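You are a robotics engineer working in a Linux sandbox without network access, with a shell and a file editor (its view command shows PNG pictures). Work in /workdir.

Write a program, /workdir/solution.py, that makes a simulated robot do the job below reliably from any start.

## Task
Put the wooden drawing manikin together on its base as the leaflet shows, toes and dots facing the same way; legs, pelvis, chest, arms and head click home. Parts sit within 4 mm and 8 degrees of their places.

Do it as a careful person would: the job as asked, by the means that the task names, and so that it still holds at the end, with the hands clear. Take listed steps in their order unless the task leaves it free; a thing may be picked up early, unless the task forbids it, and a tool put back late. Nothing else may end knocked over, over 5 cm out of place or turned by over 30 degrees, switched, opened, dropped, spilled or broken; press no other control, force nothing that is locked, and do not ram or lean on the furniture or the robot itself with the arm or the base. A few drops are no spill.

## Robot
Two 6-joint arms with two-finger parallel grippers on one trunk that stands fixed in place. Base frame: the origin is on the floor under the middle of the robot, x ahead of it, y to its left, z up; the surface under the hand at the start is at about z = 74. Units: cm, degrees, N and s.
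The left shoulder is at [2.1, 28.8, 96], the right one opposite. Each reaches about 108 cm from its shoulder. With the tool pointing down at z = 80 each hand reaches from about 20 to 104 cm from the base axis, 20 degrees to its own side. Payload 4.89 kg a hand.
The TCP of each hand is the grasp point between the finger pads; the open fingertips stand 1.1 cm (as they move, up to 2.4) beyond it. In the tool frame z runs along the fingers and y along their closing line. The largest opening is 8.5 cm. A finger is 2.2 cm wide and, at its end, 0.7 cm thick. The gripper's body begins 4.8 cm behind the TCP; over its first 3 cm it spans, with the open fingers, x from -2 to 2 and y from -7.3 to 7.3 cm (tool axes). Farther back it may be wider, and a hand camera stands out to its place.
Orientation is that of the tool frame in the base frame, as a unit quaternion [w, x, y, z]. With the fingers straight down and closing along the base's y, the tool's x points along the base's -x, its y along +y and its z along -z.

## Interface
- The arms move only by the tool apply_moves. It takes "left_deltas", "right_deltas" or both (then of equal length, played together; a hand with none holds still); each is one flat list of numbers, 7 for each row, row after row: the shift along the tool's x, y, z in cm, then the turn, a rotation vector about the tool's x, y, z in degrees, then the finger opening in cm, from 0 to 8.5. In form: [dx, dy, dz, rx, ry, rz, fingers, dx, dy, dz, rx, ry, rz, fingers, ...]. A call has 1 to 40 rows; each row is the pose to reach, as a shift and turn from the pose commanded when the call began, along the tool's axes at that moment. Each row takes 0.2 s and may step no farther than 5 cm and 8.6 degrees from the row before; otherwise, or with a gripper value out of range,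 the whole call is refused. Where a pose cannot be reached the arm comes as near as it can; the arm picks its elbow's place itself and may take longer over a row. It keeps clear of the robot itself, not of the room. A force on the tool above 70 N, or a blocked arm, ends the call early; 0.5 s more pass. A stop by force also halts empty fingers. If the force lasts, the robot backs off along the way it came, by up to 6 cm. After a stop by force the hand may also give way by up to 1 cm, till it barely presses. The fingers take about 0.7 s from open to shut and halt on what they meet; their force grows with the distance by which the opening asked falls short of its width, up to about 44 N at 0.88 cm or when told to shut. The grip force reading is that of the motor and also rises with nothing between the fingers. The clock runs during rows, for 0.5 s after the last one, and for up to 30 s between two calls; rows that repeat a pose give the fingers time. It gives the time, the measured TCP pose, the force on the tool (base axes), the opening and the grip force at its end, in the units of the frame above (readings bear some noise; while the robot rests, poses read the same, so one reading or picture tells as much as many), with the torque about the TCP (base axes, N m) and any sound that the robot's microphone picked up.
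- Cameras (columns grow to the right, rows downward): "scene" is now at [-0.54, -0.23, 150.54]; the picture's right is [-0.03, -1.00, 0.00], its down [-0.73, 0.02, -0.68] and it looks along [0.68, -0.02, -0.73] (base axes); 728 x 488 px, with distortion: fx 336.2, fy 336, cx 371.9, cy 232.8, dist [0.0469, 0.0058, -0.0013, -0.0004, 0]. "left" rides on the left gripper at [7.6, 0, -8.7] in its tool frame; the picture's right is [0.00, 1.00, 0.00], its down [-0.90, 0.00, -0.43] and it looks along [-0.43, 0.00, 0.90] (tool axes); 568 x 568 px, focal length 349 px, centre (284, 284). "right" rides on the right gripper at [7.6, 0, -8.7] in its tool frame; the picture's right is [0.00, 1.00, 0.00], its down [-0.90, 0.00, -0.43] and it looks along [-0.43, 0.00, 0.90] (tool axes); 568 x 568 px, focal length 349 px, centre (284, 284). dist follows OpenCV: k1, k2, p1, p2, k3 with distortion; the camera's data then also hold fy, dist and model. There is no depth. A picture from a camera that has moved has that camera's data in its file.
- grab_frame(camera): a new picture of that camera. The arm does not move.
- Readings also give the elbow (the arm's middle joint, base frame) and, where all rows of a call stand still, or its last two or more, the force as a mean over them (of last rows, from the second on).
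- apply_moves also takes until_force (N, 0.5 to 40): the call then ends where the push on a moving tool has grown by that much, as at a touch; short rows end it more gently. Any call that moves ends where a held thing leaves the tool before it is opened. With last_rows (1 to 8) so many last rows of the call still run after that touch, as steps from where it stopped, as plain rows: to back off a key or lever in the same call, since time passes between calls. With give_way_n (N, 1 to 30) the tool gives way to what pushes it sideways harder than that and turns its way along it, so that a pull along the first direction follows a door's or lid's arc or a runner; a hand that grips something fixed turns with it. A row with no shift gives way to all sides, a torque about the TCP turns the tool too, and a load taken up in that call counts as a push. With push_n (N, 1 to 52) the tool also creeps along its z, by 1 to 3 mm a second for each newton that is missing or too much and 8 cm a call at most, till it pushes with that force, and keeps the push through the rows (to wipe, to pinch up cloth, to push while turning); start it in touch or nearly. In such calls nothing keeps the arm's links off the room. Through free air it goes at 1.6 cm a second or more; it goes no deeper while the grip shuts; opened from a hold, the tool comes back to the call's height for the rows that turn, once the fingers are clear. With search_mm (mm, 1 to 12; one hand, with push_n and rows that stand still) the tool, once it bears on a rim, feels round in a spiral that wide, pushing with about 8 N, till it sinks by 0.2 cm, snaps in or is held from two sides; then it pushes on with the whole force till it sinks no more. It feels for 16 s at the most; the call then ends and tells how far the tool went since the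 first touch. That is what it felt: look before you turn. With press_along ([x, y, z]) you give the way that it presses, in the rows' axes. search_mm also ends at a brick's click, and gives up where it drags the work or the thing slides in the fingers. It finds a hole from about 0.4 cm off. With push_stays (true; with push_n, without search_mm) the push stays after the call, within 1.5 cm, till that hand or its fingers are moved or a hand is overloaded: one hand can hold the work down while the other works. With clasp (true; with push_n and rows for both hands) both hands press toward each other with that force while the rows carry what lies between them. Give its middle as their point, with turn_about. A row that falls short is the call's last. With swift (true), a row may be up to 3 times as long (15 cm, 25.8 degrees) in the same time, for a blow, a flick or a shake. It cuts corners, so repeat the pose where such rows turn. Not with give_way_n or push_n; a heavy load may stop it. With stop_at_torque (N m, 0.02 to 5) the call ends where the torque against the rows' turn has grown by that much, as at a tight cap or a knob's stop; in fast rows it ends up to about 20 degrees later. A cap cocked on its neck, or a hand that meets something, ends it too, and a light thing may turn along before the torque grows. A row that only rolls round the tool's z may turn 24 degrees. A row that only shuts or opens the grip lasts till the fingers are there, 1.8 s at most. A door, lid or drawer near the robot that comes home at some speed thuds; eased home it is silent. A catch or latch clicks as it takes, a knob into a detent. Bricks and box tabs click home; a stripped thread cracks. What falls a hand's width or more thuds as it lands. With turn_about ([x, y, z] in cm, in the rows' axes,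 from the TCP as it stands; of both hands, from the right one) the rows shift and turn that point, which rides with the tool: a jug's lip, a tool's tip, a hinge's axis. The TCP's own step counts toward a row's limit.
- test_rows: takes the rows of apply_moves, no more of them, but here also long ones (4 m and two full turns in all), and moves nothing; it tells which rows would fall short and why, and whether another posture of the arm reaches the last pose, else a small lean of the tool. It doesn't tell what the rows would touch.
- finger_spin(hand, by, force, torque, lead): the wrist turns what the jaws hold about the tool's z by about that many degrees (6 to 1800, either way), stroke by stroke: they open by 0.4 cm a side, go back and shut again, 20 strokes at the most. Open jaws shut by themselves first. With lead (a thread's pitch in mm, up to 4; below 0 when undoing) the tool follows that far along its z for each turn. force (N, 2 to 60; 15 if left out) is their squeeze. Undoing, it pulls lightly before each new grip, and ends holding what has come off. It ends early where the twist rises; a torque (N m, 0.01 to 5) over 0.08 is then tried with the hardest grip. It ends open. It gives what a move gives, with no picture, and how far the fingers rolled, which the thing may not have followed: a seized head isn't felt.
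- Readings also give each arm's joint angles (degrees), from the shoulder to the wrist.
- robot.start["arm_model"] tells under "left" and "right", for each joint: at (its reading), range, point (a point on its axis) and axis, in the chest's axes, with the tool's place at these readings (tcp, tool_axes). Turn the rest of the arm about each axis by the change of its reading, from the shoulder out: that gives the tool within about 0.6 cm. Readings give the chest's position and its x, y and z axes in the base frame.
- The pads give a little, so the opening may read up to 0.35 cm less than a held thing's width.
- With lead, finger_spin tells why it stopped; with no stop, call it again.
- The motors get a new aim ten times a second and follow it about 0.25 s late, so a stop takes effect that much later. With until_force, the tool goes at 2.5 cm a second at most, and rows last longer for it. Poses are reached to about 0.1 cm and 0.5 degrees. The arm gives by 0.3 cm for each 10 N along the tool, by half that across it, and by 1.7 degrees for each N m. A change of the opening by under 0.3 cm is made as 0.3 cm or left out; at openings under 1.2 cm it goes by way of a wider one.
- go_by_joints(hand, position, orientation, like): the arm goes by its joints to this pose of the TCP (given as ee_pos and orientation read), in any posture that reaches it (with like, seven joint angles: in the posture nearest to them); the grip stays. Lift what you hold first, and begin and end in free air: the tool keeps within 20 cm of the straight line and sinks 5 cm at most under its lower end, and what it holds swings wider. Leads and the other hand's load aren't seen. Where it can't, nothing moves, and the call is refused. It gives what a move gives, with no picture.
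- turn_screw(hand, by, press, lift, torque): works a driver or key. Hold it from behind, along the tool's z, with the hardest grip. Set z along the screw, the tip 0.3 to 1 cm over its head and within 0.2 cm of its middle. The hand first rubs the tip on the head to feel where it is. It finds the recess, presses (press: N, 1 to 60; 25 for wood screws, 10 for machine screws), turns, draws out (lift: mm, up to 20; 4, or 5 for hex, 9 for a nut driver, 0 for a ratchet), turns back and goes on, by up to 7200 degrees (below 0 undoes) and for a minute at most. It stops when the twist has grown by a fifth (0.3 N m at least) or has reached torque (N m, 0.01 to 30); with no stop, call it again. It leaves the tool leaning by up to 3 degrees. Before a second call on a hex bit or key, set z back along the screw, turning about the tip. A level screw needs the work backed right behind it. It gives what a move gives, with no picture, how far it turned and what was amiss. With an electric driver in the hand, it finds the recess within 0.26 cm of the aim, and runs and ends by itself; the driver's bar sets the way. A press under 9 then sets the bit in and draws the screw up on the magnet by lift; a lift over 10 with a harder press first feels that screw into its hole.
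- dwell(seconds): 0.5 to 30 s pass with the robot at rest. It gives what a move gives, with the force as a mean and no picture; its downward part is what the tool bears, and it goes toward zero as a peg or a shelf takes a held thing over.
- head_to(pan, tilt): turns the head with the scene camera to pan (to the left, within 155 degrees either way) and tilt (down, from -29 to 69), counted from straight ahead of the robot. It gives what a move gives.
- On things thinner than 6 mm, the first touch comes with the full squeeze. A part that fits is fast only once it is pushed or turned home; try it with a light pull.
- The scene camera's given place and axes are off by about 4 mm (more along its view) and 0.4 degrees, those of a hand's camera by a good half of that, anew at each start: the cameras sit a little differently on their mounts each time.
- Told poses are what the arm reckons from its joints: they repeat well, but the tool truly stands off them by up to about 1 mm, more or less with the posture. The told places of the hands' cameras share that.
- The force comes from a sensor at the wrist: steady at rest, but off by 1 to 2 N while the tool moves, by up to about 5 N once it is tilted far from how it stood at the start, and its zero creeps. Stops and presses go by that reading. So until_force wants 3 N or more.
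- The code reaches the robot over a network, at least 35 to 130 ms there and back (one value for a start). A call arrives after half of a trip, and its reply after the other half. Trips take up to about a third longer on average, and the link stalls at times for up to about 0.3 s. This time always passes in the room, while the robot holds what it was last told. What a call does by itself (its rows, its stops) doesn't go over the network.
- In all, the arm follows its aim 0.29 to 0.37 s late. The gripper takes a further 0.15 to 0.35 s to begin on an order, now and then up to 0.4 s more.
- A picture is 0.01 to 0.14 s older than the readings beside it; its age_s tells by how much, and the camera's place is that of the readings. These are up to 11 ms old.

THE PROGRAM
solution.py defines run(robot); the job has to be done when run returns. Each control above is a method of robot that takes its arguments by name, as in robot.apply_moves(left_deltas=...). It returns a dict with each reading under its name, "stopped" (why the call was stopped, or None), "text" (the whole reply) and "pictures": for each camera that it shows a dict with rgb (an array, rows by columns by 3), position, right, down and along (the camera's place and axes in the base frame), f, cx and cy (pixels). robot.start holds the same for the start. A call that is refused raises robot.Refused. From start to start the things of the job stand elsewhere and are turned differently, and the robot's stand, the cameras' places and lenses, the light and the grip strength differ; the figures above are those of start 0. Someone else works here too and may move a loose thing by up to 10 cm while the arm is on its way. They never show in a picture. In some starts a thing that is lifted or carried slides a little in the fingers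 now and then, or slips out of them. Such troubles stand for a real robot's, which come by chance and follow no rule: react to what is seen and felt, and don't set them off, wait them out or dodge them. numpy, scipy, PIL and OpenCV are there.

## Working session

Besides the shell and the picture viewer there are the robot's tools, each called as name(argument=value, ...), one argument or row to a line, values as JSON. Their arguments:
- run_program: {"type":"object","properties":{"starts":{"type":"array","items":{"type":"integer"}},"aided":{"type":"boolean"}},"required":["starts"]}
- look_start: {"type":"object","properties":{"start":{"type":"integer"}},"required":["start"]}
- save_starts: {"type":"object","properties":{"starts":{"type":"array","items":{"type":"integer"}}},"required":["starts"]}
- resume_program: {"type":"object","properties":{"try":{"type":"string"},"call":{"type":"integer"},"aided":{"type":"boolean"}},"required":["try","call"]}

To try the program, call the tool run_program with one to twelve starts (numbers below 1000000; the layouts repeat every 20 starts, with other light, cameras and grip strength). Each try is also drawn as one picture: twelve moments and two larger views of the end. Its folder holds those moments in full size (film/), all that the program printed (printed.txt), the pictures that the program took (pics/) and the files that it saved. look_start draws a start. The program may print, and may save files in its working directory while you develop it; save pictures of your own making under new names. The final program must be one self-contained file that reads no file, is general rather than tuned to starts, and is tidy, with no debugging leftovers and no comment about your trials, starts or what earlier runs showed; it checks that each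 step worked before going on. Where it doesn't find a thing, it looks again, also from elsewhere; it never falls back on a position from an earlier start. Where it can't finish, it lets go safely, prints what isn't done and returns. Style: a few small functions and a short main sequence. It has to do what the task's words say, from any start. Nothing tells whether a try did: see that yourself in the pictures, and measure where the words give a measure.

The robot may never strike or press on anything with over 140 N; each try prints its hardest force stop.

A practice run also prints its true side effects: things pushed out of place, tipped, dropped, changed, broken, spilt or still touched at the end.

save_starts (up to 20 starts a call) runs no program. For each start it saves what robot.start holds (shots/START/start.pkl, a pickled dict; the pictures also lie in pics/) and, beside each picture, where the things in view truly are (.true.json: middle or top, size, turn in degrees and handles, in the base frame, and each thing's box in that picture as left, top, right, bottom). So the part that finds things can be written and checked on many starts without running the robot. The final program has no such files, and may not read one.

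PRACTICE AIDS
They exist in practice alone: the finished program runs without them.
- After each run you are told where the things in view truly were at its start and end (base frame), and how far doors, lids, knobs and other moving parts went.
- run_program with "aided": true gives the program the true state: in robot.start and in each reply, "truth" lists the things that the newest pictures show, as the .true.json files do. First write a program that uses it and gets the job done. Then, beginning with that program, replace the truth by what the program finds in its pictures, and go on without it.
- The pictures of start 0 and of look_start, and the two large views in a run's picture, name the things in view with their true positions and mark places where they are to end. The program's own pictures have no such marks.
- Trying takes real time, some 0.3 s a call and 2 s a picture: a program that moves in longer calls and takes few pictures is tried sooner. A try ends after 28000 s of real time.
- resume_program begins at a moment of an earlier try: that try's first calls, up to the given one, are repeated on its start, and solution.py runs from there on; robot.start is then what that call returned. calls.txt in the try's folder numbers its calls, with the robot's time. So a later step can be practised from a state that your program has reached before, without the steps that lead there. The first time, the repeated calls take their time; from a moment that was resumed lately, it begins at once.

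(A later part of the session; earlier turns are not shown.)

```bash
cd /workdir && cat src/30_vision* src/40_rig*
```

```text
# ---------------------------------------------------------------- fitting models to pictures

LYING = (1, 1, .15, 3, 3, 15)
STANDING = (.5, .5, .1, .3, .3, 3)
SETTLED = (.2, .2, .1, .3, .3, .5)
HELD = (.3, .3, .3, 2, 2, 2)
FIXED = (.02, .02, .02, .02, .02, .02)


class Body:
    """A part that is taken to be at a pose, give or take the spread (cm along and degrees about x, y and z)."""

    def __init__(self, part, at, spread):
        self.part, self.at = part, at
        self.guess = shift(apply(at, part.middle))
        self.pivot = inv(at) @ self.guess
        self.spread = np.r_[spread[:3], np.radians(spread[3:])]
        self.match = 0


class View:
    """A picture, the pose of its camera, and the fingers that stand in it."""

    def __init__(self, picture, mount_error, fingers):
        self.rgb = picture["rgb"].astype(np.float32)
        self.camera = frame(picture["down"], picture["along"], picture["position"]) @ mount_error
        self.focal, self.centre = picture["f"], np.array([picture["cx"], picture["cy"]]) - .5
        self.fingers = [(FINGER, piece) for piece in fingers]

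    def pixels(self, points):
        p = apply(inv(self.camera), points)
        return p[..., :2] / np.maximum(p[..., 2:], .5) * self.focal + self.centre

    def on_plane(self, pixels, z):
        """Where the rays through these pixels meet a level plane."""
        rays = np.insert((pixels - self.centre) / self.focal, 2, 1, -1) @ self.camera[:3, :3].T
        return self.camera[:3, 3] + rays * (z - self.camera[2, 3]) / np.minimum(rays[..., 2:], -.01)

    def inside(self, pixels, border=0):
        return np.all((pixels >= border) & (pixels <= np.array(self.rgb.shape[1::-1]) - 1 - border), -1)

    def facing(self, pieces, at):
        """The pieces of a part at this pose, without the holes that are turned away."""
        eye = apply(inv(at), self.camera[:3, 3])
        return [(stuff, apply(at, points)) for stuff, points in pieces
                if stuff != HOLE or unit(eye - points[0])[2] * (1 if points[0, 2] else -1) > .2]

    def colours(self, pixels):
        return cv2.remap(self.rgb, pixels.astype(np.float32), None, cv2.INTER_LINEAR, borderMode=cv2.BORDER_REPLICATE)


def warmth(rgb):
    return np.log(rgb + 10) @ [1, .25, -1]


def paint(image, pixels, value):
    """Fills the convex hull of the pixels, and returns its corners' indices."""
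    hull = cv2.convexHull(pixels.astype(np.float32), returnPoints=False)[:, 0]
    cv2.fillConvexPoly(image, np.round(pixels[hull] * 16).astype(np.int32), value, shift=4)
    return hull


def pick_out(image, pixels):
    at = np.clip(pixels + .5, 0, np.array(image.shape[1::-1]) - 1).astype(int)
    return image[at[..., 1], at[..., 0]]


def outline(view, bodies):
    """Points on the outlines that should show: rows of position, normal in the picture, stuff, stuff behind, body."""
    eye = view.camera[:3, 3]
    pieces = [(stuff, points, -1) for stuff, points in view.fingers]
    pieces += [(*piece, k) for k, body in enumerate(bodies) for piece in view.facing(body.part.pieces, body.at)]
    base = [k for k, body in enumerate(bodies) if body.part not in ORDER]
    pieces.sort(key=lambda p: -np.inf if p[2] in base and p[0] in (STAINED, HOLE) else -norm(p[1].mean(0) - eye))
    stuffs = np.array([p[0] for p in pieces] + [NOTHING])
    owner = np.full(view.rgb.shape[:2], -1, np.int32)
    hulls = [world[paint(owner, view.pixels(world), i)] for i, (_, world, _) in enumerate(pieces)]
    rows = [np.zeros((0, 8))]
    for i, ((stuff, _, k), hull) in enumerate(zip(pieces, hulls)):
        if stuff == FINGER:
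            continue
        loop = np.vstack([hull, hull[:1]])
        sides = np.diff(view.pixels(loop), axis=0)
        ends = np.r_[0, np.cumsum(norm(sides, axis=1))]
        s = np.arange(.5, min(ends[-1], 3000), 6 if stuff == STAINED else 3)
        points = np.transpose([np.interp(s, ends, c) for c in loop.T])
        j = np.searchsorted(ends, s) - 1
        normals, at = sides[j, ::-1] * [1, -1] / np.diff(ends)[j, None], view.pixels(points)
        near, far = (stuffs[pick_out(owner, at + d * normals)] for d in (1.5, 3.5))
        clear = np.isin(near, (WOOD, STAINED) if stuff == HOLE else (NOTHING, STAINED, HOLE))
        seen = view.inside(at, 6) & (pick_out(owner, at - 1.5 * normals) == i) & clear & (near == far)
        if base and k not in base:
            x, y, z = apply(inv(bodies[base[0]].at), points).T
            seen &= (z > 1.9) | (np.hypot(x, y) > 6.4)
        rows.append(np.c_[points, normals, np.full(len(s), stuff), near, np.full(len(s), k)][seen])
    return np.vstack(rows)


def edge_offsets(view, rows, reach):
    """How many pixels outside of each outline point the picture has a fitting edge; NaN where it has none."""
    normals, stuff, behind = rows[:, None, 3:5], rows[:, 5:6], rows[:, 6:7]
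    steps = np.arange(-reach - 3, reach + 3.1, .5)
    line = view.pixels(rows[:, None, :3]) + steps[:, None] * normals
    rgb = np.mean([view.colours(line + a * normals[..., ::-1] * [1, -1]) for a in (-1, 0, 1)], 0)
    slope = norm(rgb[:, 8:-4] + rgb[:, 7:-5] - rgb[:, 5:-7] - rgb[:, 4:-8], axis=2) / 2
    within, without = rgb[:, 1:-11], rgb[:, 11:-1]
    brighter = within.sum(2) > without.sum(2)
    warmer = np.clip((warmth(within) - warmth(without)) / .15, 0, 1)
    yellower = np.clip(np.log((within + 10) / (without + 10)) @ [-1, 2, -1] / .1, 0, 1)
    score = slope * np.select([stuff == HOLE, stuff == STEEL, stuff == STAINED, behind == NOTHING],
                              [~brighter, .6, warmer, np.maximum(warmer, yellower)], np.maximum(brighter, yellower))
    score = score[:, 1:-1] * (slope[:, 1:-1] >= np.maximum(slope[:, 2:], slope[:, :-2]))
    best, each = (score / (1 + (steps[7:-7] / reach) ** 2)).argmax(1), np.arange(len(rows))
    a, b, c = (slope[each, best + i] for i in range(3))
    return np.where(score[each, best] > 14, steps[7 + best] + .25 * (a - c) / np.minimum(a - 2 * b + c, -1e-3), np.nan)


def fit(bodies, views, reaches=(18, 12, 8, 5, 3, 2, 2), mount_spread=1e-4):
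    """Moves the bodies till their outlines lie on the pictures' edges, and notes what share of each does.

    Each camera may be off a little, and all alike by mount_spread; that shared error is returned.
    """
    told = [view.camera for view in views]
    spread = np.concatenate([b.spread for b in bodies] + [np.repeat([.05, .001], 3)] * len(views)
                            + [np.repeat([1, .02], 3) * mount_spread])
    state = np.zeros((len(spread) // 6, 6))
    for reach in reaches:
        state[:len(bodies)] = [untwist(inv(b.guess) @ b.at @ b.pivot) for b in bodies]
        lhs, rhs = np.diag(spread ** -2), -state.ravel() / spread ** 2
        tally = np.zeros((2, len(bodies)))
        for v, view in enumerate(views, len(bodies)):
            rows = outline(view, bodies)
            if not len(rows):
                continue
            offsets, which = edge_offsets(view, rows, reach), rows[:, 7].astype(int)
            tally += [np.bincount(which, w, len(bodies)) for w in (np.abs(offsets) < 1, None)]
            p, normals = apply(inv(view.camera), rows[:, :3]), rows[:, 3:5]
            pull = np.c_[normals, -(normals * p[:, :2]).sum(1) / p[:, 2]] * view.focal / p[:, 2:]
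            J = np.zeros((len(rows),) + state.shape)
            J[:, v] = J[:, -1] = -np.c_[pull, np.cross(p, pull)]
            for k, body in enumerate(bodies):
                M, own = inv(body.at @ body.pivot) @ view.camera, which == k
                local = pull[own] @ M[:3, :3].T
                J[own, k] = np.c_[local, np.cross(apply(M, p[own]), local)]
            J = J.reshape(len(rows), -1)
            weight = np.nan_to_num(2 / (1 + (offsets / max(.5, reach / 4)) ** 2))
            lhs, rhs = lhs + J.T @ (J * weight[:, None]), rhs + J.T @ (weight * np.nan_to_num(offsets))
        step = np.linalg.solve(lhs, rhs).reshape(state.shape)
        state += step
        for k, body in enumerate(bodies):
            body.at = body.at @ body.pivot @ twist(step[k]) @ inv(body.pivot)
            body.match = tally[0, k] / max(tally[1, k], 15)
        for v, (view, camera) in enumerate(zip(views, told), len(bodies)):
            view.camera = camera @ twist(state[v] + state[-1])
    for view, camera in zip(views, told):
        view.camera = camera
    return twist(state[-1])


def search(body, others, views, motions):
    """The few of many motions that bring a body's outline onto the most edges, each unlike the better ones."""
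    scores = np.zeros(len(motions))
    for view in views:
        rows = outline(view, [body] + others)
        rows = rows[(rows[:, 7] == 0) & (rows[:, 5] != HOLE)][::3]
        rgb = cv2.GaussianBlur(view.rgb, (0, 0), 1.5)
        slopes = np.stack(np.gradient(np.dstack([rgb.mean(2) / 3, warmth(rgb) / .015]), axis=(1, 0)), -1)
        slopes *= ~cover(view, view.fingers)[..., None, None] / np.hypot(norm(slopes, axis=-1, keepdims=True), 1)
        for some in np.array_split(np.arange(len(motions)), 40):
            points = rows[:, :3] @ motions[some, :3, :3].transpose(0, 2, 1) + motions[some, None, :3, 3]
            light, warm = np.einsum("mpcd,pd->cmp", pick_out(slopes, view.pixels(points)), rows[:, 3:5])
            scores[some] += (light ** 4 - warm ** 3).sum(1)
    ranked = motions[np.argsort(-scores)[:500]]
    marks = np.array([apply(motion @ body.at, body.part.skin[::50]) for motion in ranked])
    return [ranked[k] for k in range(len(ranked)) if np.all(norm(marks[:k] - marks[k], axis=2).max(1) > .3)][:3]


# ---------------------------------------------------------------- moving and looking

DETOURS = [(0, 0, 0), (0, 0, 8), (0, 0, 18), (0, 0, 30), (0, 0, 40), (-14, 0, 8), (0, 16, 8), (0, -16, 8), (-24, 0, 22)]
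PARKED = {hand: frame(Y, -UP, [50, 48 * side, TABLE + 30]) for hand, side in SIDE.items()}
ALL_ROUND = np.array([0, 30, -30, 60, -60, 90, -90, 120, -120, 150, -150, 180])


class Rig:
    """The robot, and what it knows of the things round it."""

    def __init__(self, robot):
        self.robot, self.reading, self.heard = robot, robot.start, ""
        self.asked = dict.fromkeys(SIDE, 8.5)
        self.commanded = {hand: (self.tool(hand), 1) for hand in SIDE}
        self.mount_error = dict.fromkeys(SIDE, np.eye(4))
        self.loose, self.held, self.lay = {}, {}, {}
        self.base, self.done, self.faults = None, 0, []
        self.leaflet, self.work_area = np.zeros((0, 3)), None

    def figure(self, spread=STANDING):
        return Body(figure_of(self.done), self.base, spread)

    def things(self):
        return self.loose if self.base is None else {**self.loose, figure_of(self.done): self.base}

    def tool(self, hand):
        w, x, y, z = self.reading[hand + "_orientation"]
        return pose(Rotation.from_quat([x, y, z, w]).as_matrix(), self.reading[hand + "_ee_pos"])

    def joints(self, hand):
        return np.delete(self.reading[hand + "_joint angles"], 2)

    def opening(self, hand):
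        return self.reading[hand + "_gripper_width"]

    def force(self, hand):
        return np.array(self.reading[hand + "_contact_force"])

    def play(self, hand, poses, **options):
        """Takes the tool through poses that lie a row apart; False if it was stopped.

        Rows count from the commanded pose. The readings scatter round it, so it is kept as their running mean.
        """
        for first in range(0, len(poses), 22):
            some, (commanded, count) = poses[first:first + 22], self.commanded[hand]
            steps = [untwist(inv(commanded) @ T) for T in some + some[-1:] * 2]
            rows = [np.r_[v[:3], np.degrees(v[3:]), self.asked[hand]] for v in steps]
            try:
                self.reading = self.robot.apply_moves(**{hand + "_deltas": np.ravel(rows).tolist()}, **options)
            except self.robot.Refused as refusal:
                raise Trouble(f"a move was refused: {refusal}")
            self.heard += str(self.reading.get("heard", ""))
            on_course = not self.reading["stopped"] and np.all(apart(some[-1], self.tool(hand)) < [.3, 1.5])
            count = min(count + 1, 12) if on_course else 1
            self.commanded[hand] = some[-1] @ twist(untwist(inv(some[-1]) @ self.tool(hand)) / count), count
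            for holder in self.held:
                if self.opening(holder) < .7:
                    raise Dropped(f"the {self.held.pop(holder)[0].name} is no longer in the fingers")
            if self.reading["stopped"]:
                return False
        return True

    def glide(self, hand, goal, step=1.5, **options):
        """Takes the tool along a straight line; False if it was stopped."""
        start = self.commanded[hand][0]
        count = int(np.max(apart(start, goal) / [step, 3])) + 1
        way = untwist(inv(start) @ goal)
        return self.play(hand, [start @ twist(way * (k + 1) / count) for k in range(count)], **options)

    def nudge(self, hand, by, **options):
        return self.glide(hand, shift(by) @ self.commanded[hand][0], **options)

    def set_fingers(self, hand, opening):
        self.asked[hand] = float(np.clip(opening, 0, 8.5))
        self.play(hand, [self.commanded[hand][0]] * 2)

    def look(self, hand):
        picture = self.robot.grab_frame(camera=hand)["pictures"][hand]
        fingers = [apply(self.tool(h), piece) for h in SIDE for piece in hand_pieces(self.opening(h))]
        ahead = [piece for piece in fingers if np.min((piece - picture["position"]) @ picture["along"]) > 1]
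        return View(picture, self.mount_error[hand], ahead)

    def load(self, hand):
        """Balls that cover a hand and what it holds."""
        balls = hand_balls(self.opening(hand))
        if hand in self.held:
            part, in_hand = self.held[hand]
            balls = np.vstack([balls, np.insert(apply(in_hand, part.skin[::9]), 3, .3, 1)])
        return balls

    def room(self, hand, ignore=None, other_joints=None, berth=0):
        """A function that tells how much room an arm has at given joint angles, with given balls for its hand.

        The figure counts as wider by the berth.
        """
        things = [apply(at, part.skin) for part, at in self.things().items() if part is not ignore]
        things += [apply(self.base @ part.place, part.skin[::9]) + berth * side
                   for part in ORDER[:self.done] for side in (X, -X, Y, -Y, UP) if berth]
        tree = cKDTree(np.vstack([self.leaflet, [0, 0, 0], *things]))
        other = np.zeros((1, 4)) if other_joints is None else arm_balls(OTHER[hand], other_joints, self.load(OTHER[hand]))

        def gap(joints, tool_balls):
            if joints is None:
                return -np.inf
            balls = arm_balls(hand, joints, tool_balls)
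            return np.min([tree.query(balls[:, :3], distance_upper_bound=11)[0], balls[:, 2] - TABLE + .3,
                           np.min(cdist(balls[:, :3], other[:, :3]) - 1.4 * other[:, 3], 1)] - balls[:, 3])
        return gap

    def route(self, hand, goal):
        """Tool poses along a clear way to the goal, the closer together the less room there is, or None."""
        start, gap, balls = self.tool(hand), self.room(hand, None, self.joints(OTHER[hand])), self.load(hand)
        end_gaps = np.array([gap(self.joints(hand), balls), gap(joints_for(hand, goal), balls)])
        stops = [shift(by) @ T for T in (start, goal) for by in DETOURS + [-9 * T[:3, 2]]]
        angles = [self.joints(hand)] + [joints_for(hand, T) for T in stops[1:]]

        def between(i, j, straight, share):
            T = posture(hand, angles[i] + share * (angles[j] - angles[i]))[1]
            return pose(T[:3, :3], (stops[i] + share * (stops[j] - stops[i]))[:3, 3]) if straight else T

        @cache
        def stretch(i, j, straight):
            poses, share, last = [], 0, angles[i]
            while share < 1:
                T = between(i, j, straight, share)
                q = joints_for(hand, T, -3)
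                room = gap(q, balls)
                if room < min(2, *(end_gaps - .3 + .2 * norm((T - [start, goal])[:, :3, 3], axis=1))) or norm(q - last) > 30:
                    return None
                poses, last = poses + [T], q
                length = 100 * np.max(apart(T, between(i, j, straight, share + .01)) / [1, 1.8])
                share += min(np.clip(room, .5, 3.8) / (length + .01), 10 / (np.abs(angles[j] - angles[i]).max() + .01))
            return poses

        def cost(path):
            points = np.array([stops[i][:3, 3] for i in path])
            off_table = (self.work_area.find_simplex(points[:, :2]) < 0).sum() if hand in self.held else 0
            return norm(np.diff(points, axis=0), axis=1).sum() + 30 * off_table

        n, usable = len(stops) // 2, [i for i, q in enumerate(angles) if q is not None and end_gaps[1] > 0]
        paths = [list(dict.fromkeys([0, i, j, n])) for i, j in product(usable, usable) if i < n <= j]
        for straight, path in product((True, False), sorted(paths, key=cost)):
            if all(stretch(i, j, straight) for i, j in zip(path, path[1:])):
                return [T for i, j in zip(path, path[1:]) for T in stretch(i, j, straight)][1:] + [goal]
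        return None

    def travel(self, hand, goal, poses=None):
        """Takes the tool through free air to the goal."""
        poses = poses or self.route(hand, goal)
        if poses is None:
            raise Trouble(f"the {hand} hand has no clear way")
        if not self.play(hand, poses) or np.any(apart(self.tool(hand), goal) > [1, 3]):
            raise Trouble(f"the {hand} hand did not arrive: {self.reading['stopped']}")

    def park(self, hand):
        """Takes a hand out of the way; the other one goes first if it bars the way."""
        if np.any(apart(self.tool(hand), PARKED[hand]) > [2, 5]):
            if not (poses := self.route(hand, PARKED[hand])):
                self.travel(OTHER[hand], PARKED[OTHER[hand]])
            self.travel(hand, PARKED[hand], poses)

    def view_of(self, hand, target, distances, bearings, dips):
        """Looks at the target with an empty hand's camera, from the first of these places that it can get to."""
        gap = self.room(hand, None, self.joints(OTHER[hand]))
        for distance, bearing, dip in product(distances, bearings, dips):
            look = turn(UP, bearing) @ turn(Y, dip)
            goal = shift(target) @ look @ shift(-distance * X) @ turn(Y, -13) @ frame(UP, X, 0) @ inv(CAMERA)
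            if gap(joints_for(hand, goal), hand_balls(8.5)) > 2 and (poses := self.route(hand, goal)):
                self.travel(hand, goal, poses)
                if self.asked[hand] < 8.5:
                    self.set_fingers(hand, 8.5)
                return self.look(hand)
        raise Trouble(f"the {hand} camera can't get a view")
```

```bash
cd /workdir && cat src/50_find* src/60_plan*
```

```text
# ---------------------------------------------------------------- finding things

def wood_masks(view):
    """The pixels of pale wood and of stained wood, told by their tint against what lies round them."""
    ground = cv2.medianBlur(view.rgb[4::8, 4::8].astype(np.uint8), 35)
    ground = cv2.resize(ground, view.rgb.shape[1::-1]).astype(np.float32)
    r, g, b = np.log((cv2.GaussianBlur(view.rgb, (0, 0), .8) + 10) / (ground + 10)).transpose(2, 0, 1)
    stained = cv2.medianBlur(((r - b > .25) & (r - g > .08 + .5 * (g - b))).astype(np.uint8), 7) > 0
    return (r - b + .5 * g > .26) & ~stained, stained


def patches(mask):
    solid = cv2.morphologyEx(mask.astype(np.uint8), cv2.MORPH_OPEN, None)
    count, labels, stats, _ = cv2.connectedComponentsWithStats(solid)
    return [labels == k for k in range(1, count) if stats[k, cv2.CC_STAT_AREA] > 150]


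def cover(view, pieces, at=np.eye(4), grow=0):
    """The pixels in which these pieces show, without their pins and holes."""
    image = np.zeros(view.rgb.shape[:2], np.uint8)
    for stuff, points in view.facing(pieces, at):
        if stuff != STEEL:
            paint(image, view.pixels(points), int(stuff != HOLE))
    return cv2.dilate(image, None, iterations=grow) > 0


def guesses(view, patch, parts):
    """The parts and resting poses whose shapes are most like a patch of the picture."""
    centre = np.argwhere(patch).mean(0)[::-1]
    spot = view.on_plane(centre, TABLE + 1.2)
    scale = 5 * apply(inv(view.camera), spot)[2] / view.focal
    image = cv2.warpAffine(patch.astype(np.float32), np.c_[np.eye(2) * scale, 80 - centre * scale], (160, 160))
    ranked = []
    for part, rest in ((part, rest) for part in parts for rest in part.rests):
        half, tries = int(part.radius * 6.5) + 3, []
        for yaw in range(0, 360, 12):
            at = shift(spot - 1.2 * UP) @ turn(UP, yaw) @ rest
            shape = np.zeros((2 * half, 2 * half), np.float32)
            for points in (points for stuff, points in part.pieces if stuff != STEEL):
                paint(shape, (view.pixels(apply(at, points)) - centre) * scale + half, 1)
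            if not .25 < shape.sum() / (image.sum() + 1) < 2:
                break
            _, shared, _, corner = cv2.minMaxLoc(cv2.matchTemplate(image, shape, cv2.TM_CCORR))
            moved = view.on_plane(centre + (np.array(corner) + half - 80) / scale, spot[2]) - spot
            tries.append((shared / (shape.sum() + image.sum() - shared), part, shift(moved) @ at))
        ranked += [b for a, b, c in zip(tries[-1:] + tries, tries, tries[1:] + tries) if b[0] >= max(a[0], c[0])]
    ranked.sort(key=lambda guess: -guess[0])
    return [(part, at) for k, (_, part, at) in enumerate(ranked)
            if sum(p is part and np.allclose(T[2], at[2]) for _, p, T in ranked[:k]) < 2][:10]


def sight_parts(rig, view):
    """Which loose parts lie where in a picture, as (certainty, body)."""
    taken = [cover(view, part.pieces, rig.base @ part.place, 4) for part in ORDER[:rig.done]]
    taken += [cover(view, view.fingers), cover(view, [(WOOD, rig.leaflet)])]
    todo, found = patches(wood_masks(view)[0] & ~np.any(taken, 0)), []
    while todo:
        patch, rated = todo.pop(), []
        for body in (Body(part, at, LYING) for part, at in guesses(view, patch, ORDER[rig.done:])):
            fit([body], [view], (8, 5, 3, 2, 2))
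            shape = cover(view, body.part.pieces, body.at)
            steepness = unit(view.camera[:3, 3] - body.guess[:3, 3])[2]
            rated.append(((body.match * steepness) ** .5 * (shape & patch).sum() / (shape | patch).sum(), body))
        certainty, body = max(rated, key=lambda pair: pair[0], default=(0, None))
        if certainty > .4 and body.match > .55:
            found.append((certainty, body))
            todo += patches(patch & ~cover(view, body.part.pieces, body.at, 2))
    return found


def sight_base(view, done):
    """Where a picture shows the base, as (certainty, body): empty pockets are dark, and the parts on it are pale."""
    pale = [p for part in ORDER[:done] for p in apply(part.place, part.skin[::20])]
    dark = [leg.place[:3, 3] + [0, y, .6] for leg in ORDER[done:2] for y in np.linspace(-2.8, .6, 12)]

    def contrast(at):
        return pick_out(view.rgb, view.pixels(apply(at, pale + dark))).sum(1) @ np.repeat([1, -1], [len(pale), len(dark)])

    found = []
    for patch in patches(wood_masks(view)[1]):
        for _, at in guesses(view, patch, [BASE])[:1]:
            disc = Body(BASE, at, STANDING)
            fit([disc], [view])
            body = Body(figure_of(done), max((disc.at @ turn(UP, yaw) for yaw in range(0, 360, 3)), key=contrast), STANDING)
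            fit([body], [view], (5, 3, 2, 2))
            shape = cover(view, BASE.pieces[:1], body.at)
            whole = view.inside(view.pixels(apply(body.at, BASE.skin))).mean()
            found.append((body.match ** .5 * whole * (shape & patch).sum() / (shape | patch).sum(), body))
    return found


def find_leaflet(views):
    """The pose of the leaflet: on a map of the table, the foot of its board is a band full of edges on plain ground."""
    cells, busy = np.insert(np.moveaxis(np.mgrid[70:119:.5, -70:80:.5], 0, -1), 2, TABLE, -1), 0
    for view in views:
        edges = cv2.Canny(cv2.GaussianBlur(view.rgb.mean(2), (0, 0), 1.2).astype(np.uint8), 20, 50)
        near = (cv2.dilate(edges, None, iterations=5) / 255 - .45) * ~cover(view, view.fingers, grow=9)
        busy = busy + pick_out(near, view.pixels(cells)) * view.inside(view.pixels(cells))
    found = []
    for angle in range(-40, 41):
        x, y = np.tensordot(turn(UP, -angle)[:2, :2], np.mgrid[-25:25.5:.5, -25:25.5:.5], 1)
        band, around = ((x > -.7 - by) & (x < 4) & (np.abs(y) < 21.5 + by) for by in (0, 3))
        scores = cv2.filter2D(np.sign(busy), -1, 2. * band - around, borderType=cv2.BORDER_CONSTANT)
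        found.append((scores.max(), shift(cells.reshape(-1, 3)[scores.argmax()]) @ turn(UP, angle)))
    return max(found, key=lambda pair: pair[0])[1]


def right_way_round(part, at, views):
    """The pose of a block, turned about if its dot shows on the back or is missing on the front."""
    def evidence(T):
        dot = apply(T, DOTS[part])
        marks = apply(T, np.array([0 * X, X, -X, UP, -UP]) * .65 + DOTS[part])
        shades = [pick_out(view.rgb, view.pixels(marks)).sum(1) for view in views
                  if unit(dot - view.camera[:3, 3]) @ T[:3, 1] > .3]
        return sum(.7 - shade[0] / np.median(shade) for shade in shades)
    return max((at, at @ turn(UP, 180)), key=evidence) if part in DOTS else at


# ---------------------------------------------------------------- choosing grips and spots

HOVER = 1.2
FACING = -112
Way = namedtuple("Way", "hand hold width spin taker meeting", defaults=[None] * 3)


def holds(at, grip, floor):
    """Tool poses, in a part's axes, that grip it where it lies with the fingertips just clear of the floor."""
    point, grain = apply(at, grip.point), at[:3, :3] @ unit(grip.grain)
    line = heading(at[:3, 0]) if abs(grain[2]) > .7 else heading(grain) + 90
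    height = point[2] - floor - .2
    for lean, spin in product(sorted(range(-70, 71, 5), key=abs), (90, -90)):
        axes = turn(UP, line + spin) @ turn(Y, lean) @ frame(Y, -UP, 0)
        sin, cos = abs(axes[2, 0]), abs(axes[2, 2])
        from_side = min(1.1, height / (2 * sin + 1e-6))
        from_tip = min(1.5, (height - from_side * sin) / cos)
        on_pad = [np.sign(axes[2, 0]) * (from_side - 1.1), 0, fingertip(grip.width) - from_tip]
        yield inv(at) @ shift(point) @ axes @ inv(shift(on_pad))


def part_holds(part, at, grip):
    """The tool poses for a grip on a loose part, the steepest first. If it is high enough, it may be lying on the base."""
    floors = [TABLE, TABLE + 2] if apply(at, grip.point)[2] > TABLE + 2.3 else [TABLE]
    spins = [turn(UP, spin) for spin in range(0, 180, 30 if part.is_round and abs(at[2, 2]) > .7 else 180)]
    found = [spin @ hold for floor, spin in product(floors, spins) for hold in holds(at @ spin, grip, floor)]
    return sorted(found, key=lambda hold: (at @ hold)[2, 2])


def spare_grips(part, at):
    """The places where the fingers would meet a loose part squarely from both sides, the nearest to its middle first."""
    grips = []
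    for T in (turn(UP, angle) @ at for angle in range(0, 180, 10)):
        skin = apply(T, part.skin)
        for x in np.arange(skin[:, 0].min(), skin[:, 0].max(), .7):
            slab, around = (skin[np.abs(skin[:, 0] - x) < half] for half in (.7, 1.5))
            a, b = (slab[side * slab[:, 1] > np.max(side * slab[:, 1]) - .15].mean(0) for side in (-1, 1))
            width = np.ptp(around[:, 1])
            if 1.2 < width < min(7, norm(b - a) + .5) and unit(b - a)[1] > .97:
                grips.append(Grip(apply(inv(T), (a + b) / 2), T[0, :3], width))
    return sorted(grips, key=lambda grip: norm(grip.point - part.middle))


def base_holds():
    """Tool poses, in the base's axes, with one finger in a pocket and the other, a little lower, on the rim."""
    for roll, grip in product((8, 13), POCKET_GRIPS):
        side = np.sign(grip.point[0])
        wall = shift([2.38 * side, 0, 1.25])
        for hold in holds(np.eye(4), grip, 1.08):
            yield wall @ turn(Y, roll * side) @ inv(wall) @ hold


def can_work(hand, gap, tool, opening, way_out):
    """Whether the hand fits at a pose, and can leave it by this shift."""
    stops = [joints_for(hand, T, 5) for T in (tool, shift(way_out) @ tool)]
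    return all(q is not None for q in stops) and all(gap(q, hand_balls(opening)) > .25 for q in stops)


def ways_home(rig, part, at):
    """The ways in which a part that rests as in this pose can be put on the figure, best first."""
    rooms, width, options = {hand: rig.room(hand, part) for hand in SIDE}, part.grip.width, []
    home, spins = rig.base @ part.place, [turn(UP, spin) for spin in range(0, 360, 60 if part.is_round else 360)]
    for hold, spin, hand in product(part_holds(part, at, part.grip), spins, SIDE):
        tool = home @ spin @ hold
        misses = np.abs(np.subtract(part.slopes, np.degrees(np.arctan2(-tool[2, 2], norm(tool[:2, 2])))))
        camera_sees_figure = hold[0 if part is BENT_ARM else 2, 0] < -.3
        if (misses.min() < 5 and camera_sees_figure and SIDE[hand] * tool[1, 2] < .5
                and can_work(hand, rooms[hand], tool, width, (part.entry + HOVER) * UP)
                and can_work(hand, rooms[hand], tool, width, -4 * tool[:3, 2])):
            cost = misses.argmin() + misses.min() / 50 + (at @ hold)[2, 2] + SIDE[hand] * tool[1, 2] / 2
            options.append((cost, Way(hand, hold, width, spin)))
    return [way for _, way in sorted(options, key=lambda option: option[0])]


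def meetings(rig, part, giver, taker):
    """Poses in the air over the table at which a part can pass from one hand to the other."""
    gap = rig.room(giver.hand, part)
    for z, y, x, yaw in product((7, 13, 20), (18, -18, 26, -26, 0), (76, 70), (65, 50, 115)):
        at = shift([x, y * SIDE[taker.hand], TABLE + z]) @ turn(UP, yaw * SIDE[giver.hand] - heading(part.underside))
        if can_work(giver.hand, gap, at @ giver.hold, 8.5, 8 * at[:3, :3] @ part.underside):
            beside = rig.room(taker.hand, part, joints_for(giver.hand, at @ giver.hold))
            if can_work(taker.hand, beside, at @ taker.hold, 8.5, -9 * at[:3, :3] @ part.underside):
                yield at


def ways_on(rig, part, at):
    """The ways home, and after them, for a limb with its underside up, those in which the other hand takes it over."""
    yield from ways_home(rig, part, at)
    if part in SECOND_GRIPS and at[2, :3] @ part.underside > .5:
        grip, takers = SECOND_GRIPS[part], ways_home(rig, part, shift(TABLE * UP) @ part.rests[0])
        for giver in (Way(hand, hold, grip.width) for hold in part_holds(part, at, grip) for hand in SIDE):
            yield from islice((giver._replace(taker=taker, meeting=meeting) for taker in takers if taker.hand != giver.hand
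                               for meeting in meetings(rig, part, giver, taker)), 1)


def reach_test(rig, part, berth=3):
    """A function that tells which of some ways can be taken with the part lying at a given pose."""
    rooms = {hand: rig.room(hand, part, berth=berth) for hand in SIDE}

    def reachable(ways, at, spare=2):
        return (way for way in ways if (at @ way.hold)[2, 2] < -.3
                and can_work(way.hand, rooms[way.hand], at @ way.hold, way.width + spare, 5 * UP))
    return reachable


def ways_to_lift(rig, part):
    """The ways in which a loose part can be taken, by the first grip for which there is room."""
    at, tests = rig.loose[part], [reach_test(rig, part), reach_test(rig, part, berth=0)]
    hands = sorted(SIDE, key=lambda hand: -SIDE[hand] * at[1, 3])
    for grip, reachable in product([part.grip] + spare_grips(part, at), tests):
        if ways := list(reachable([Way(hand, hold, grip.width) for hold in part_holds(part, at, grip) for hand in hands], at)):
            return ways
    return []


def foresee(rig, part):
    """A copy of the rig in which things stand as they will when it is this part's turn."""
    later = copy(rig)
    later.done = ORDER.index(part)
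    later.loose = {p: at for p, at in rig.loose.items() if p in ORDER[later.done:]}
    return later


def free_spots(rig, part, at, keep_clear=()):
    """Poses on the table to which a part could be moved, the roomiest and nearest first."""
    things = [(p, T) for p, T in rig.things().items() if p is not part] + list(keep_clear)
    others = cKDTree(np.vstack([apply(T, p.skin[::5])[:, :2] for p, T in things]))
    foot = np.r_[apply(at, part.middle)[:2], apply(at, part.skin)[:, 2].min()]
    spots = []
    for x, y, spin in product(range(56, 90, 3), range(-42, 43, 3), range(-180, 180, 30)):
        new = shift([x, y, TABLE]) @ turn(UP, spin) @ shift(-foot) @ at
        skin = apply(new, part.skin[::13])[:, :2]
        room = others.query(skin)[0].min() if np.all(rig.work_area.find_simplex(skin) >= 0) else 0
        if room > 2:
            spots.append((norm([x, y] - foot[:2]) / 20 + abs(spin) / 180 - min(room, 6), new))
    return [new for _, new in sorted(spots, key=lambda spot: spot[0])]


def ready_spots(rig, part):
    """The free spots from which a loose part can be put on when its turn comes, if need be resting on another side."""
    later, at = foresee(rig, part), rig.loose[part]
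    reachable = reach_test(later, part)
    for rest in [at] + [shift([*at[:2, 3], TABLE]) @ T for T in part.rests if abs(T[2, :3] @ at[2, :3]) < .5]:
        spots = free_spots(rig, part, rest)
        best = spots and list(islice(ways_on(later, part, spots[0]), 4))
        yield from islice((new for new in spots if any(reachable(best, new, spare=3))), 300)


def base_track(start, goal):
    """Poses along which the base is slid to its goal and then turned."""
    way, angle = (goal - start)[:3, 3] * [1, 1, 0], heading((inv(start) @ goal)[:3, 0])
    return ([shift(way * share) @ start for share in np.linspace(0, 1, int(norm(way)) + 2)]
            + [shift(way) @ start @ turn(UP, a) for a in np.linspace(0, angle, int(abs(angle) / 5) + 2)])


def in_the_way(rig, goal):
    """The loose parts that the base would come near on its way to the goal."""
    track = cKDTree([T[:2, 3] for T in base_track(rig.base, goal)])
    return [part for part, at in rig.loose.items() if track.query(apply(at, part.skin[::3])[:, :2])[0].min() < 9]


def base_goal(rig):
    """A pose of the base at which both hands can work on the figure, with the fewest parts in the way."""
    def cost(goal):
        x, y = goal[:2, 3]
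        near_edge = sum(rig.work_area.find_simplex([[x - 2, y], [x - 5, y]]) < 0)
        return 40 * near_edge + 10 * len(in_the_way(rig, goal)) + norm([x - 73, (y - 3) / 2])
    return min((shift([x, y, TABLE]) @ turn(UP, FACING + 90) for x in range(64, 80) for y in range(-3, 15)), key=cost)
```

```bash
cd /workdir && cat src/70_steps*
```

```text
# ---------------------------------------------------------------- looking over the table

SWEEPS = [[(68, 33, 0, 88), (68, 8, 0, 88), (86, 10, 0, 72), (82, 36, 0, 72)],  # x, y, bearing and dip, for the left hand
          [(68, 54, 30, 80), (66, 16, -70, 70), (80, 0, -70, 65), (90, 24, -30, 72)],
          [(85, 55, 20, 65), (74, 25, 60, 80), (66, 0, 0, 60), (95, 5, 0, 60)]]


def most_certain(sightings, least):
    """The poses of the parts, from the best of the sightings that don't contradict each other."""
    found = {}
    for certainty, body in sorted(sightings, key=lambda sighting: -sighting[0]):
        middle = apply(body.at, body.part.middle)
        if certainty > least and all(norm(middle - apply(at, p.middle)) > 2.5 for p, at in found.items()):
            found.setdefault(body.part, body.at)
    return found


def sweep(rig, stops):
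    views = []
    for hand, (x, y, bearing, dip) in product(SIDE, stops):
        rig.park(OTHER[hand])
        with suppress(Trouble):
            bearings = ALL_ROUND + bearing * SIDE[hand]
            views.append(rig.view_of(hand, [x, y * SIDE[hand], TABLE], (42, 50), bearings, (dip, dip - 15)))
    return views


def survey(rig):
    """Looks over the table, from more and more places, till it has seen the base and all loose parts."""
    views, bases, parts = [], [], []
    for stops in SWEEPS:
        new = sweep(rig, stops)
        views += new
        rig.leaflet = apply(find_leaflet(views), LEAFLET)
        bases += [sighting for view in new for sighting in sight_base(view, rig.done)]
        rig.base = most_certain(bases, .5).get(figure_of(rig.done), rig.base)
        parts += [sighting for view in new for sighting in sight_parts(rig, view)]
        rig.loose = most_certain(parts, .45)
        debug("survey", new, [Body(p, at, FIXED) for p, at in rig.things().items()])
        if most_certain(bases, .5) and len(most_certain(parts, .6)) + rig.done == len(ORDER):
            break
    if not most_certain(bases, .5):
        raise Trouble("the base was not seen")
    if rig.work_area is None:
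        rig.work_area = Delaunay(np.vstack([apply(at, part.skin[::9])[:, :2] for part, at in rig.things().items()]))


def close_views(rig, part):
    """Two views of a loose part from close by: from above, and aslant."""
    at = rig.loose[part]
    target = apply(at, part.middle)
    faces = [heading(side * at[:3, 1]) for side in (1, -1) if part in DOTS and abs(at[2, 1]) < .5]
    for hand in sorted(SIDE, key=lambda h: -SIDE[h] * target[1]):
        rig.park(OTHER[hand])
        with suppress(Trouble):
            first = rig.view_of(hand, target, (25, 32, 42), ALL_ROUND, (82, 70, 58))
            aside = heading(first.camera[:3, 2]) - SIDE[hand] * np.array([60, -60, 90, -90, 120, -120, 30, -30])
            return [first, rig.view_of(hand, target, (25, 32, 42), [*faces, *aside], (62, 50))]
    raise Trouble("no camera can get close")


def examine(rig, part):
    """Makes sure from close by which way a loose part lies, and where: on the table, or higher up on something."""
    if part not in rig.loose:
        raise Trouble(f"the {part.name} has not been seen")
    views = close_views(rig, part)
    sightings = [sighting for view in views for sighting in sight_parts(rig, view)]
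    poses = [body.at for _, body in sightings if body.part is part] + [rig.loose[part]]
    poses += [shift(2 * unit((view.camera - at)[:3, 3])) @ at for view, at in product(views, poses)]
    bodies = [Body(part, at, (1, 1, .5, 5, 5, 15)) for at in poses]
    for body in bodies:
        fit([body, rig.figure()], views)
    debug("examine", views, bodies)
    best = max(bodies, key=lambda body: round(body.match, 1))
    if best.match < .6:
        raise Trouble(f"the {part.name} is not where it was")
    rig.loose.update({**most_certain(sightings, .8), part: right_way_round(part, best.at, views)})


# ---------------------------------------------------------------- handling loose parts

SLIDES = np.array([shift([x, 0, z]) for x, z in product(np.arange(-1.8, 1.9, .15), repeat=2)])
SLIPS = np.vstack([SLIDES @ turn(Y, angle) for angle in np.arange(-24, 25, 1.2)])


def track_held(rig, hand, views, figure_spread=FIXED):
    """Finds how the held part sits in the fingers, and returns its pose and the figure as they are seen."""
    (part, in_hand), tool = rig.held[hand], rig.tool(hand)

    def fitted(motion):
        bodies = [Body(part, motion @ tool @ in_hand, HELD), rig.figure(figure_spread)]
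        fit(bodies, views, (10, 6, 4, 3, 2, 2))
        return bodies

    tries = [fitted(np.eye(4))]
    if tries[0][0].match < .75:
        tries += map(fitted, search(Body(part, tool @ in_hand, HELD), tries[0][1:], views, tool @ SLIPS @ inv(tool)))
    held, figure = max(tries, key=lambda bodies: bodies[0].match)
    debug("held", views, [held, figure], inv(tool) @ held.at @ inv(in_hand))
    if held.match < .4:
        raise Trouble(f"the {part.name} has shifted in the fingers")
    rig.held[hand] = part, inv(tool) @ held.at
    return held.at, figure


def take(rig, hand, part, at):
    rig.set_fingers(hand, 0)
    if rig.opening(hand) < 1:
        raise Trouble(f"the fingers missed the {part.name}")
    rig.held[hand] = part, inv(rig.tool(hand)) @ at


def pick_up(rig, part, way):
    """Takes a loose part by the planned grip, after a last look from just above it."""
    hand = way.hand
    rig.park(OTHER[hand])
    rig.set_fingers(hand, way.width + 2)
    rig.travel(hand, shift(4 * UP) @ rig.loose[part] @ way.hold)
    body, view = Body(part, rig.loose[part], (1, 1, .05, 1, 1, 10)), rig.look(hand)
    fit([body, rig.figure()], [view])
    debug("before grip", [view], [body])
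    if body.match < .55:
        raise Trouble(f"the {part.name} is not where it was")
    rig.loose[part] = body.at
    tool = body.at @ way.hold
    rig.glide(hand, shift(3.5 * UP) @ tool)
    if not rig.glide(hand, tool, step=.5, until_force=5):
        if rig.tool(hand)[2, 3] > tool[2, 3] + .4:
            raise Trouble(f"the fingers met something beside the {part.name}")
        rig.nudge(hand, .3 * UP)
    take(rig, hand, part, body.at)
    say(rig, hand, "gripped")
    rig.lay[part] = rig.loose.pop(part)
    rig.nudge(hand, 5 * UP, step=.7)
    track_held(rig, hand, [rig.look(hand)])


def put_down(rig, hand, spots):
    """Lays the held part down in one of these poses to which there is a clear way, else where it lay before."""
    part, in_hand = rig.held[hand]
    reachable, ways = reach_test(rig, part), [Way(hand, inv(in_hand), rig.opening(hand))]
    spots = (at for at in spots if any(reachable(ways, shift(1.5 * UP) @ at)))
    for at in chain(islice(spots, 0, 150, 15), [rig.lay[part]]):
        if poses := rig.route(hand, shift(3 * UP) @ at @ inv(in_hand)):
            rig.travel(hand, poses[-1], poses)
            break
    let_down(rig, hand)


def let_down(rig, hand):
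    """Lowers the held part till it touches, and lets go of it."""
    part, in_hand = rig.held[hand]
    height = apply(rig.tool(hand) @ in_hand, part.skin)[:, 2].min() - TABLE
    rig.nudge(hand, -(height + .1) * UP, step=.3, until_force=3)
    rig.loose[rig.held.pop(hand)[0]] = rig.tool(hand) @ in_hand
    rig.set_fingers(hand, rig.opening(hand) + 2)
    rig.nudge(hand, 5 * UP)


def move_aside(rig, part, spots):
    """Moves a loose part to the first of these poses in which a hand can lay it down, if there is any."""
    ways, reachable = ways_to_lift(rig, part), reach_test(rig, part)
    for new in spots if ways else []:
        for way in reachable(ways, shift(.8 * UP) @ new):
            pick_up(rig, part, way)
            put_down(rig, way.hand, chain([new], spots))
            return


def lay_ready(rig, part):
    """Moves a loose part if, when its turn comes, it can't be gripped as it must be to go on."""
    later, at = foresee(rig, part), rig.loose[part]
    if not any(reach_test(later, part)(ways_home(later, part, at), at)):
        examine(rig, part)
        move_aside(rig, part, ready_spots(rig, part))


def hand_over(rig, part, giver, taker):
    """Takes a limb that lay on the wrong side out of one hand, from its far side, with the other."""
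    rig.travel(giver.hand, giver.meeting @ inv(rig.held[giver.hand][1]))
    at, _ = track_held(rig, giver.hand, [rig.look(giver.hand)])
    rig.set_fingers(taker.hand, taker.width + 2.5)
    rig.travel(taker.hand, at @ shift(-9 * part.underside) @ taker.hold)
    at, _ = track_held(rig, giver.hand, [rig.look(taker.hand)])
    if not rig.glide(taker.hand, at @ taker.hold, step=.5, until_force=5):
        rig.nudge(taker.hand, -8 * at[:3, :3] @ part.underside)
        raise Trouble("the hands touched")
    take(rig, taker.hand, part, at)
    say(rig, taker.hand, "took")
    del rig.held[giver.hand]
    rig.lay[part] = shift([*at[:2, 3], TABLE]) @ part.rests[0]
    rig.set_fingers(giver.hand, giver.width + 2.5)
    rig.nudge(giver.hand, 8 * at[:3, :3] @ part.underside)
    rig.park(giver.hand)
    track_held(rig, taker.hand, [rig.look(taker.hand)])


def fetch(rig, part):
    """Gets a part into a hand by a grip with which it can be put on, and returns that way."""
    for _ in range(4):
        examine(rig, part)
        at = rig.loose[part]
        for way in reach_test(rig, part)(ways_on(rig, part, at), at):
            pick_up(rig, part, way)
            if way.taker:
                hand_over(rig, part, way, way.taker)
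            return way.taker or way
        crosswise = pose((turn(UP, 90) @ at)[:3, :3], at[:3, 3])
        move_aside(rig, part, chain(ready_spots(rig, part), free_spots(rig, part, crosswise)))
    raise Trouble(f"no grip was found for the {part.name}")


# ---------------------------------------------------------------- the base

def slide_base(rig, goal):
    """Slides and turns the base toward the goal, as far as one grip allows."""
    track, rooms = base_track(rig.base, goal), {hand: rig.room(hand, BASE) for hand in SIDE}

    def stroke(way):
        return len(list(takewhile(lambda T: can_work(way.hand, rooms[way.hand], T @ way.hold, 5, 4 * UP), track)))

    way = max((Way(hand, hold, 4) for hold in base_holds() for hand in SIDE), key=lambda w: stroke(w) * -w.hold[2, 2])
    hand, count = way.hand, stroke(way)
    if count < 2:
        raise Trouble("the base is out of reach")
    rig.park(OTHER[hand])
    rig.set_fingers(hand, 5)
    rig.travel(hand, shift(4 * UP) @ track[0] @ way.hold)
    at = check_base(rig, hand)
    rig.glide(hand, shift(2 * UP) @ at @ way.hold)
    if not rig.nudge(hand, -2 * UP, step=.3, until_force=4):
        rig.nudge(hand, .2 * UP)
    rig.set_fingers(hand, 3.5)
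    say(rig, hand, "base gripped")
    if rig.opening(hand) > 3.7:
        rig.play(hand, [T @ way.hold for T in base_track(at, goal)[:count]], until_force=15)
    rig.base = rig.tool(hand) @ inv(way.hold)
    rig.set_fingers(hand, 5)
    rig.nudge(hand, 4 * UP, step=.7)
    check_base(rig, hand)


def check_base(rig, hand):
    x, y = rig.base[:2, 3]
    base = Body(BASE, shift([x, y, TABLE]) @ turn(UP, heading(rig.base[:3, 0])), (1, 1, .02, .01, .01, 10))
    view = rig.look(hand)
    fit([base], [view], mount_spread=.15)
    debug("base", [view], [base])
    if base.match < .5:
        raise Trouble("the base is not where it was")
    rig.base = base.at
    return base.at


def place_base(rig):
    """Brings the base to where both hands can work on the figure, after clearing its way."""
    goal = base_goal(rig)
    for part in in_the_way(rig, goal):
        examine(rig, part)
        move_aside(rig, part, free_spots(rig, part, rig.loose[part], [(BASE, T) for T in base_track(rig.base, goal)]))
    for _ in range(5):
        if np.all(apart(rig.base, goal) < [1.5, 3]):
            return
        slide_base(rig, goal)
    raise Trouble("the base did not follow the hand")


def calibrate(rig):
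    """Measures how the hands' cameras sit on their mounts, from views round the base."""
    for hand in SIDE:
        rig.park(OTHER[hand])
        views = [rig.view_of(hand, rig.base[:3, 3] + UP, (17, 21, 26), ALL_ROUND + bearing * SIDE[hand], (dip, dip + 12))
                 for bearing, dip in ((70, 70), (0, 85), (-55, 32), (-150, 45))]
        base = Body(BASE, rig.base, (.5, .5, .3, .01, .01, 5))
        error = fit([base], views, mount_spread=.25)
        debug("calibrate", views, [base], error)
        if base.match < .7:
            raise Trouble("the base is not where it was")
        rig.mount_error[hand], rig.base = rig.mount_error[hand] @ error, base.at


# ---------------------------------------------------------------- putting a part on

def watch(rig, hand, angle, dip):
    """Turns the other hand's camera on the held part's joint, at about this angle to the hand that holds it."""
    part = rig.held[hand][0]
    joint = (rig.base @ part.place @ part.joint)[:3, 3] + part.entry * UP
    across = np.outer(sorted(range(150, 49, -20), key=lambda a: abs(a - angle)), [SIDE[hand], -SIDE[hand]]).ravel()
    dips = sorted(range(48, 17, -10), key=lambda d: abs(d - dip))
    rig.view_of(OTHER[hand], joint, (22, 26, 32), heading(rig.tool(hand)[:3, 2]) + across, dips)


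def line_up(rig, way, aside):
    """Brings the held part just over its joint, by what both cameras show."""
    part = rig.held[way.hand][0]
    for spread in [SETTLED] + [FIXED] * 5:
        at, figure = track_held(rig, way.hand, [rig.look(hand) for hand in SIDE], spread)
        if figure.match < .35:
            raise Trouble("the figure is not where it was")
        if spread is SETTLED:
            rig.base = figure.at
        goal = shift((part.entry + .3) * UP) @ rig.base @ part.place @ shift(aside) @ way.spin
        miss = apart(goal @ part.joint, at @ part.joint)
        print("   off", tw(inv(goal @ part.joint) @ at @ part.joint))
        tool = goal @ inv(rig.held[way.hand][1])
        if rig.room(way.hand)(joints_for(way.hand, shift(-part.entry * UP) @ tool), hand_balls(part.grip.width)) < 0:
            raise Trouble(f"the {part.name} sits badly in the fingers")
        if miss[0] > .3:
            rig.glide(way.hand, shift(.5 * UP) @ tool, step=.3)
        if np.any(miss > [.05, .7]):
            rig.glide(way.hand, tool, step=.3)
        if np.all(miss < [.15, 1.5]):
            return
    raise Trouble(f"the {part.name} could not be lined up")


def lower(rig, hand):
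    """Lowers the held part till it touches, and returns how far above its place it then is."""
    part, in_hand = rig.held[hand]

    def height():
        return ((rig.tool(hand) @ in_hand - rig.base @ part.place) @ part.joint)[2, 3]

    rig.nudge(hand, -(height() + .3) * UP, step=.1, until_force=4.5)
    say(rig, hand, f"touch h={height():.2f}")
    return height()


def wiggle(rig, hand):
    """Turns and shifts the held part a little to and fro, under a light push."""
    part, in_hand = rig.held[hand]
    joint = shift((rig.tool(hand) @ in_hand @ part.joint)[:3, 3])
    sways = [shift([.1 * np.sin(2 * a), .1 * np.sin(3 * a), -.1]) @ turn(UP, 3.5 * np.sin(a))
             for a in np.linspace(0, 2 * np.pi, 21)]
    rig.play(hand, [joint @ sway @ inv(joint) @ rig.tool(hand) for sway in sways], until_force=9)


def lower_in(rig, way):
    """Gets the held part into its joint; if it stays on the rim, it is lifted, seen from elsewhere and tried anew."""
    hand, part, hover = way.hand, rig.held[way.hand][0], rig.tool(way.hand)
    for aside, viewpoint in zip((0 * X, 0 * X, -Y, Y, X, -X), [(90, 28), (130, 48), (50, 38)] * 2):
        watch(rig, hand, *viewpoint)
        line_up(rig, way, .12 * aside)
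        unladen = rig.force(hand)
        if lower(rig, hand) < part.snug:
            return
        wiggle(rig, hand)
        if (height := lower(rig, hand)) < part.snug:
            return
        rig.nudge(hand, (part.entry + .5 - height) * UP, step=.2)
        print("   lifted", rig.force(hand) - unladen)
        if (unladen - rig.force(hand))[2] > 2.5:  # the figure hangs on it, so it is in after all
            lower(rig, hand)
            return
        rig.nudge(hand, (HOVER - .5) * UP, step=.3)
        rig.glide(hand, hover, step=.5)
    raise Trouble(f"the {part.name} does not go in")


def press(rig, hand, depth):
    """Presses down step by step and gives way sideways, till it clicks, the push is firm or the hand is so much lower."""
    unladen, floor = rig.force(hand), rig.tool(hand)[2, 3] - depth
    for _ in range(40):
        push = rig.force(hand) - unladen
        if "snap" in rig.heard or push[2] > 30 or rig.tool(hand)[2, 3] < floor:
            break
        rig.nudge(hand, push * [.015, .015, 0] - .17 * UP)
    say(rig, hand, f"press {push[2]:.0f} dz={rig.tool(hand)[2, 3] - floor - depth:.2f}")
    rig.nudge(hand, push * [.015, .015, .042], step=.3)


def press_on_top(rig, hand, part):
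    """Presses a part that sits loosely in its joint with the tips of the shut fingers."""
    top = apply(rig.base @ part.place, part.top)
    rig.set_fingers(hand, 0)
    rig.park(OTHER[hand])
    rig.travel(hand, frame(Y, -UP, top + (fingertip(0) + 1.8) * UP))
    if not rig.nudge(hand, -2.3 * UP, step=.15, until_force=4):
        press(rig, hand, 1)
    rig.nudge(hand, 3 * UP, step=.5)


def is_seated(rig, part):
    """Whether the hands' cameras show the part in its joint."""
    body, figure = Body(part, rig.base @ part.place, HELD), Body(figure_of(ORDER.index(part)), rig.base, STANDING)
    views = [rig.look(hand) for hand in SIDE]
    fit([body, figure], views, (12, 8, 5, 3, 2, 2))
    debug("left", views, [body, figure])
    print("   sits", tw(inv(figure.at @ part.place) @ body.at), tw(figure.at))
    if figure.match > .5:
        rig.base = figure.at
    return body.match > .45 and np.all(apart(figure.at @ part.place, body.at) < [part.snug + .1, 10])


def put_on(rig, part):
    """Fetches a part, stands it over its place, presses it home and lets go."""
    way, outward = fetch(rig, part), np.sign(part.place[0, 3])
    hand, hover = way.hand, rig.base @ part.place @ shift([1.5 * outward, 0, part.entry + HOVER])
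    rig.travel(hand, hover @ way.spin @ inv(rig.held[hand][1]))
    rig.heard = ""
    with suppress(Dropped):  # from here it may well fall into its joint
        lower_in(rig, way)
        if part is not WAIST and part.name not in SKIP_PRESS:
            press(rig, hand, 3.8 if outward else .6)  # sliding down a limb, the fingers come to a thicker piece
        del rig.held[hand]
    rig.set_fingers(hand, max(rig.opening(hand), part.grip.width) + .7)
    rig.nudge(hand, -4 * rig.tool(hand)[:3, 2], step=.6)
    if not is_seated(rig, part) and "snap" not in rig.heard:
        raise Trouble(f"the {part.name} is not in its place")
    rig.done += 1
    if part is not WAIST and "snap" not in rig.heard:
        rig.faults.append(f"the {part.name} did not click home")
        if not outward:
            press_on_top(rig, hand, part)
        if "snap" in rig.heard:
            rig.faults.pop()
    rig.park(OTHER[hand])


# ---------------------------------------------------------------- the job

def free_hands(rig):
    """Lays down what the hands hold, and takes them out of the way, as far as they can move."""
    for hand, (part, _) in list(rig.held.items()):
        with suppress(Trouble):
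            rig.park(OTHER[hand])
            put_down(rig, hand, free_spots(rig, part, rig.lay[part]))
    for hand in SIDE:
        with suppress(Trouble):
            if hand in rig.held:
                let_down(rig, hand)
            rig.park(hand)


def build(rig):
    """Puts on the parts that are still loose, in the leaflet's order."""
    if not rig.done:
        place_base(rig)
        calibrate(rig)
    for part in ORDER[rig.done:]:
        checkpoint(rig, part.name)
        if part is PELVIS:  # the hands can still reach across the figure
            for later in list(rig.loose):
                lay_ready(rig, later)
        put_on(rig, part)


def run(robot):
    rig, setbacks = Rig(robot), Counter()
    while rig.done < len(ORDER) and setbacks[rig.done] < 5 and not rig.held:
        try:
            if setbacks or not restore(rig):
                survey(rig)
            build(rig)
        except Trouble as trouble:
            print("Trouble:", trouble)
            setbacks[rig.done] += 1
        free_hands(rig)
    faults = rig.faults + [f"the {part.name} is not on" for part in ORDER[rig.done:]]
    print("Not done: " + "; ".join(faults) if faults else "The manikin is together.")
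```

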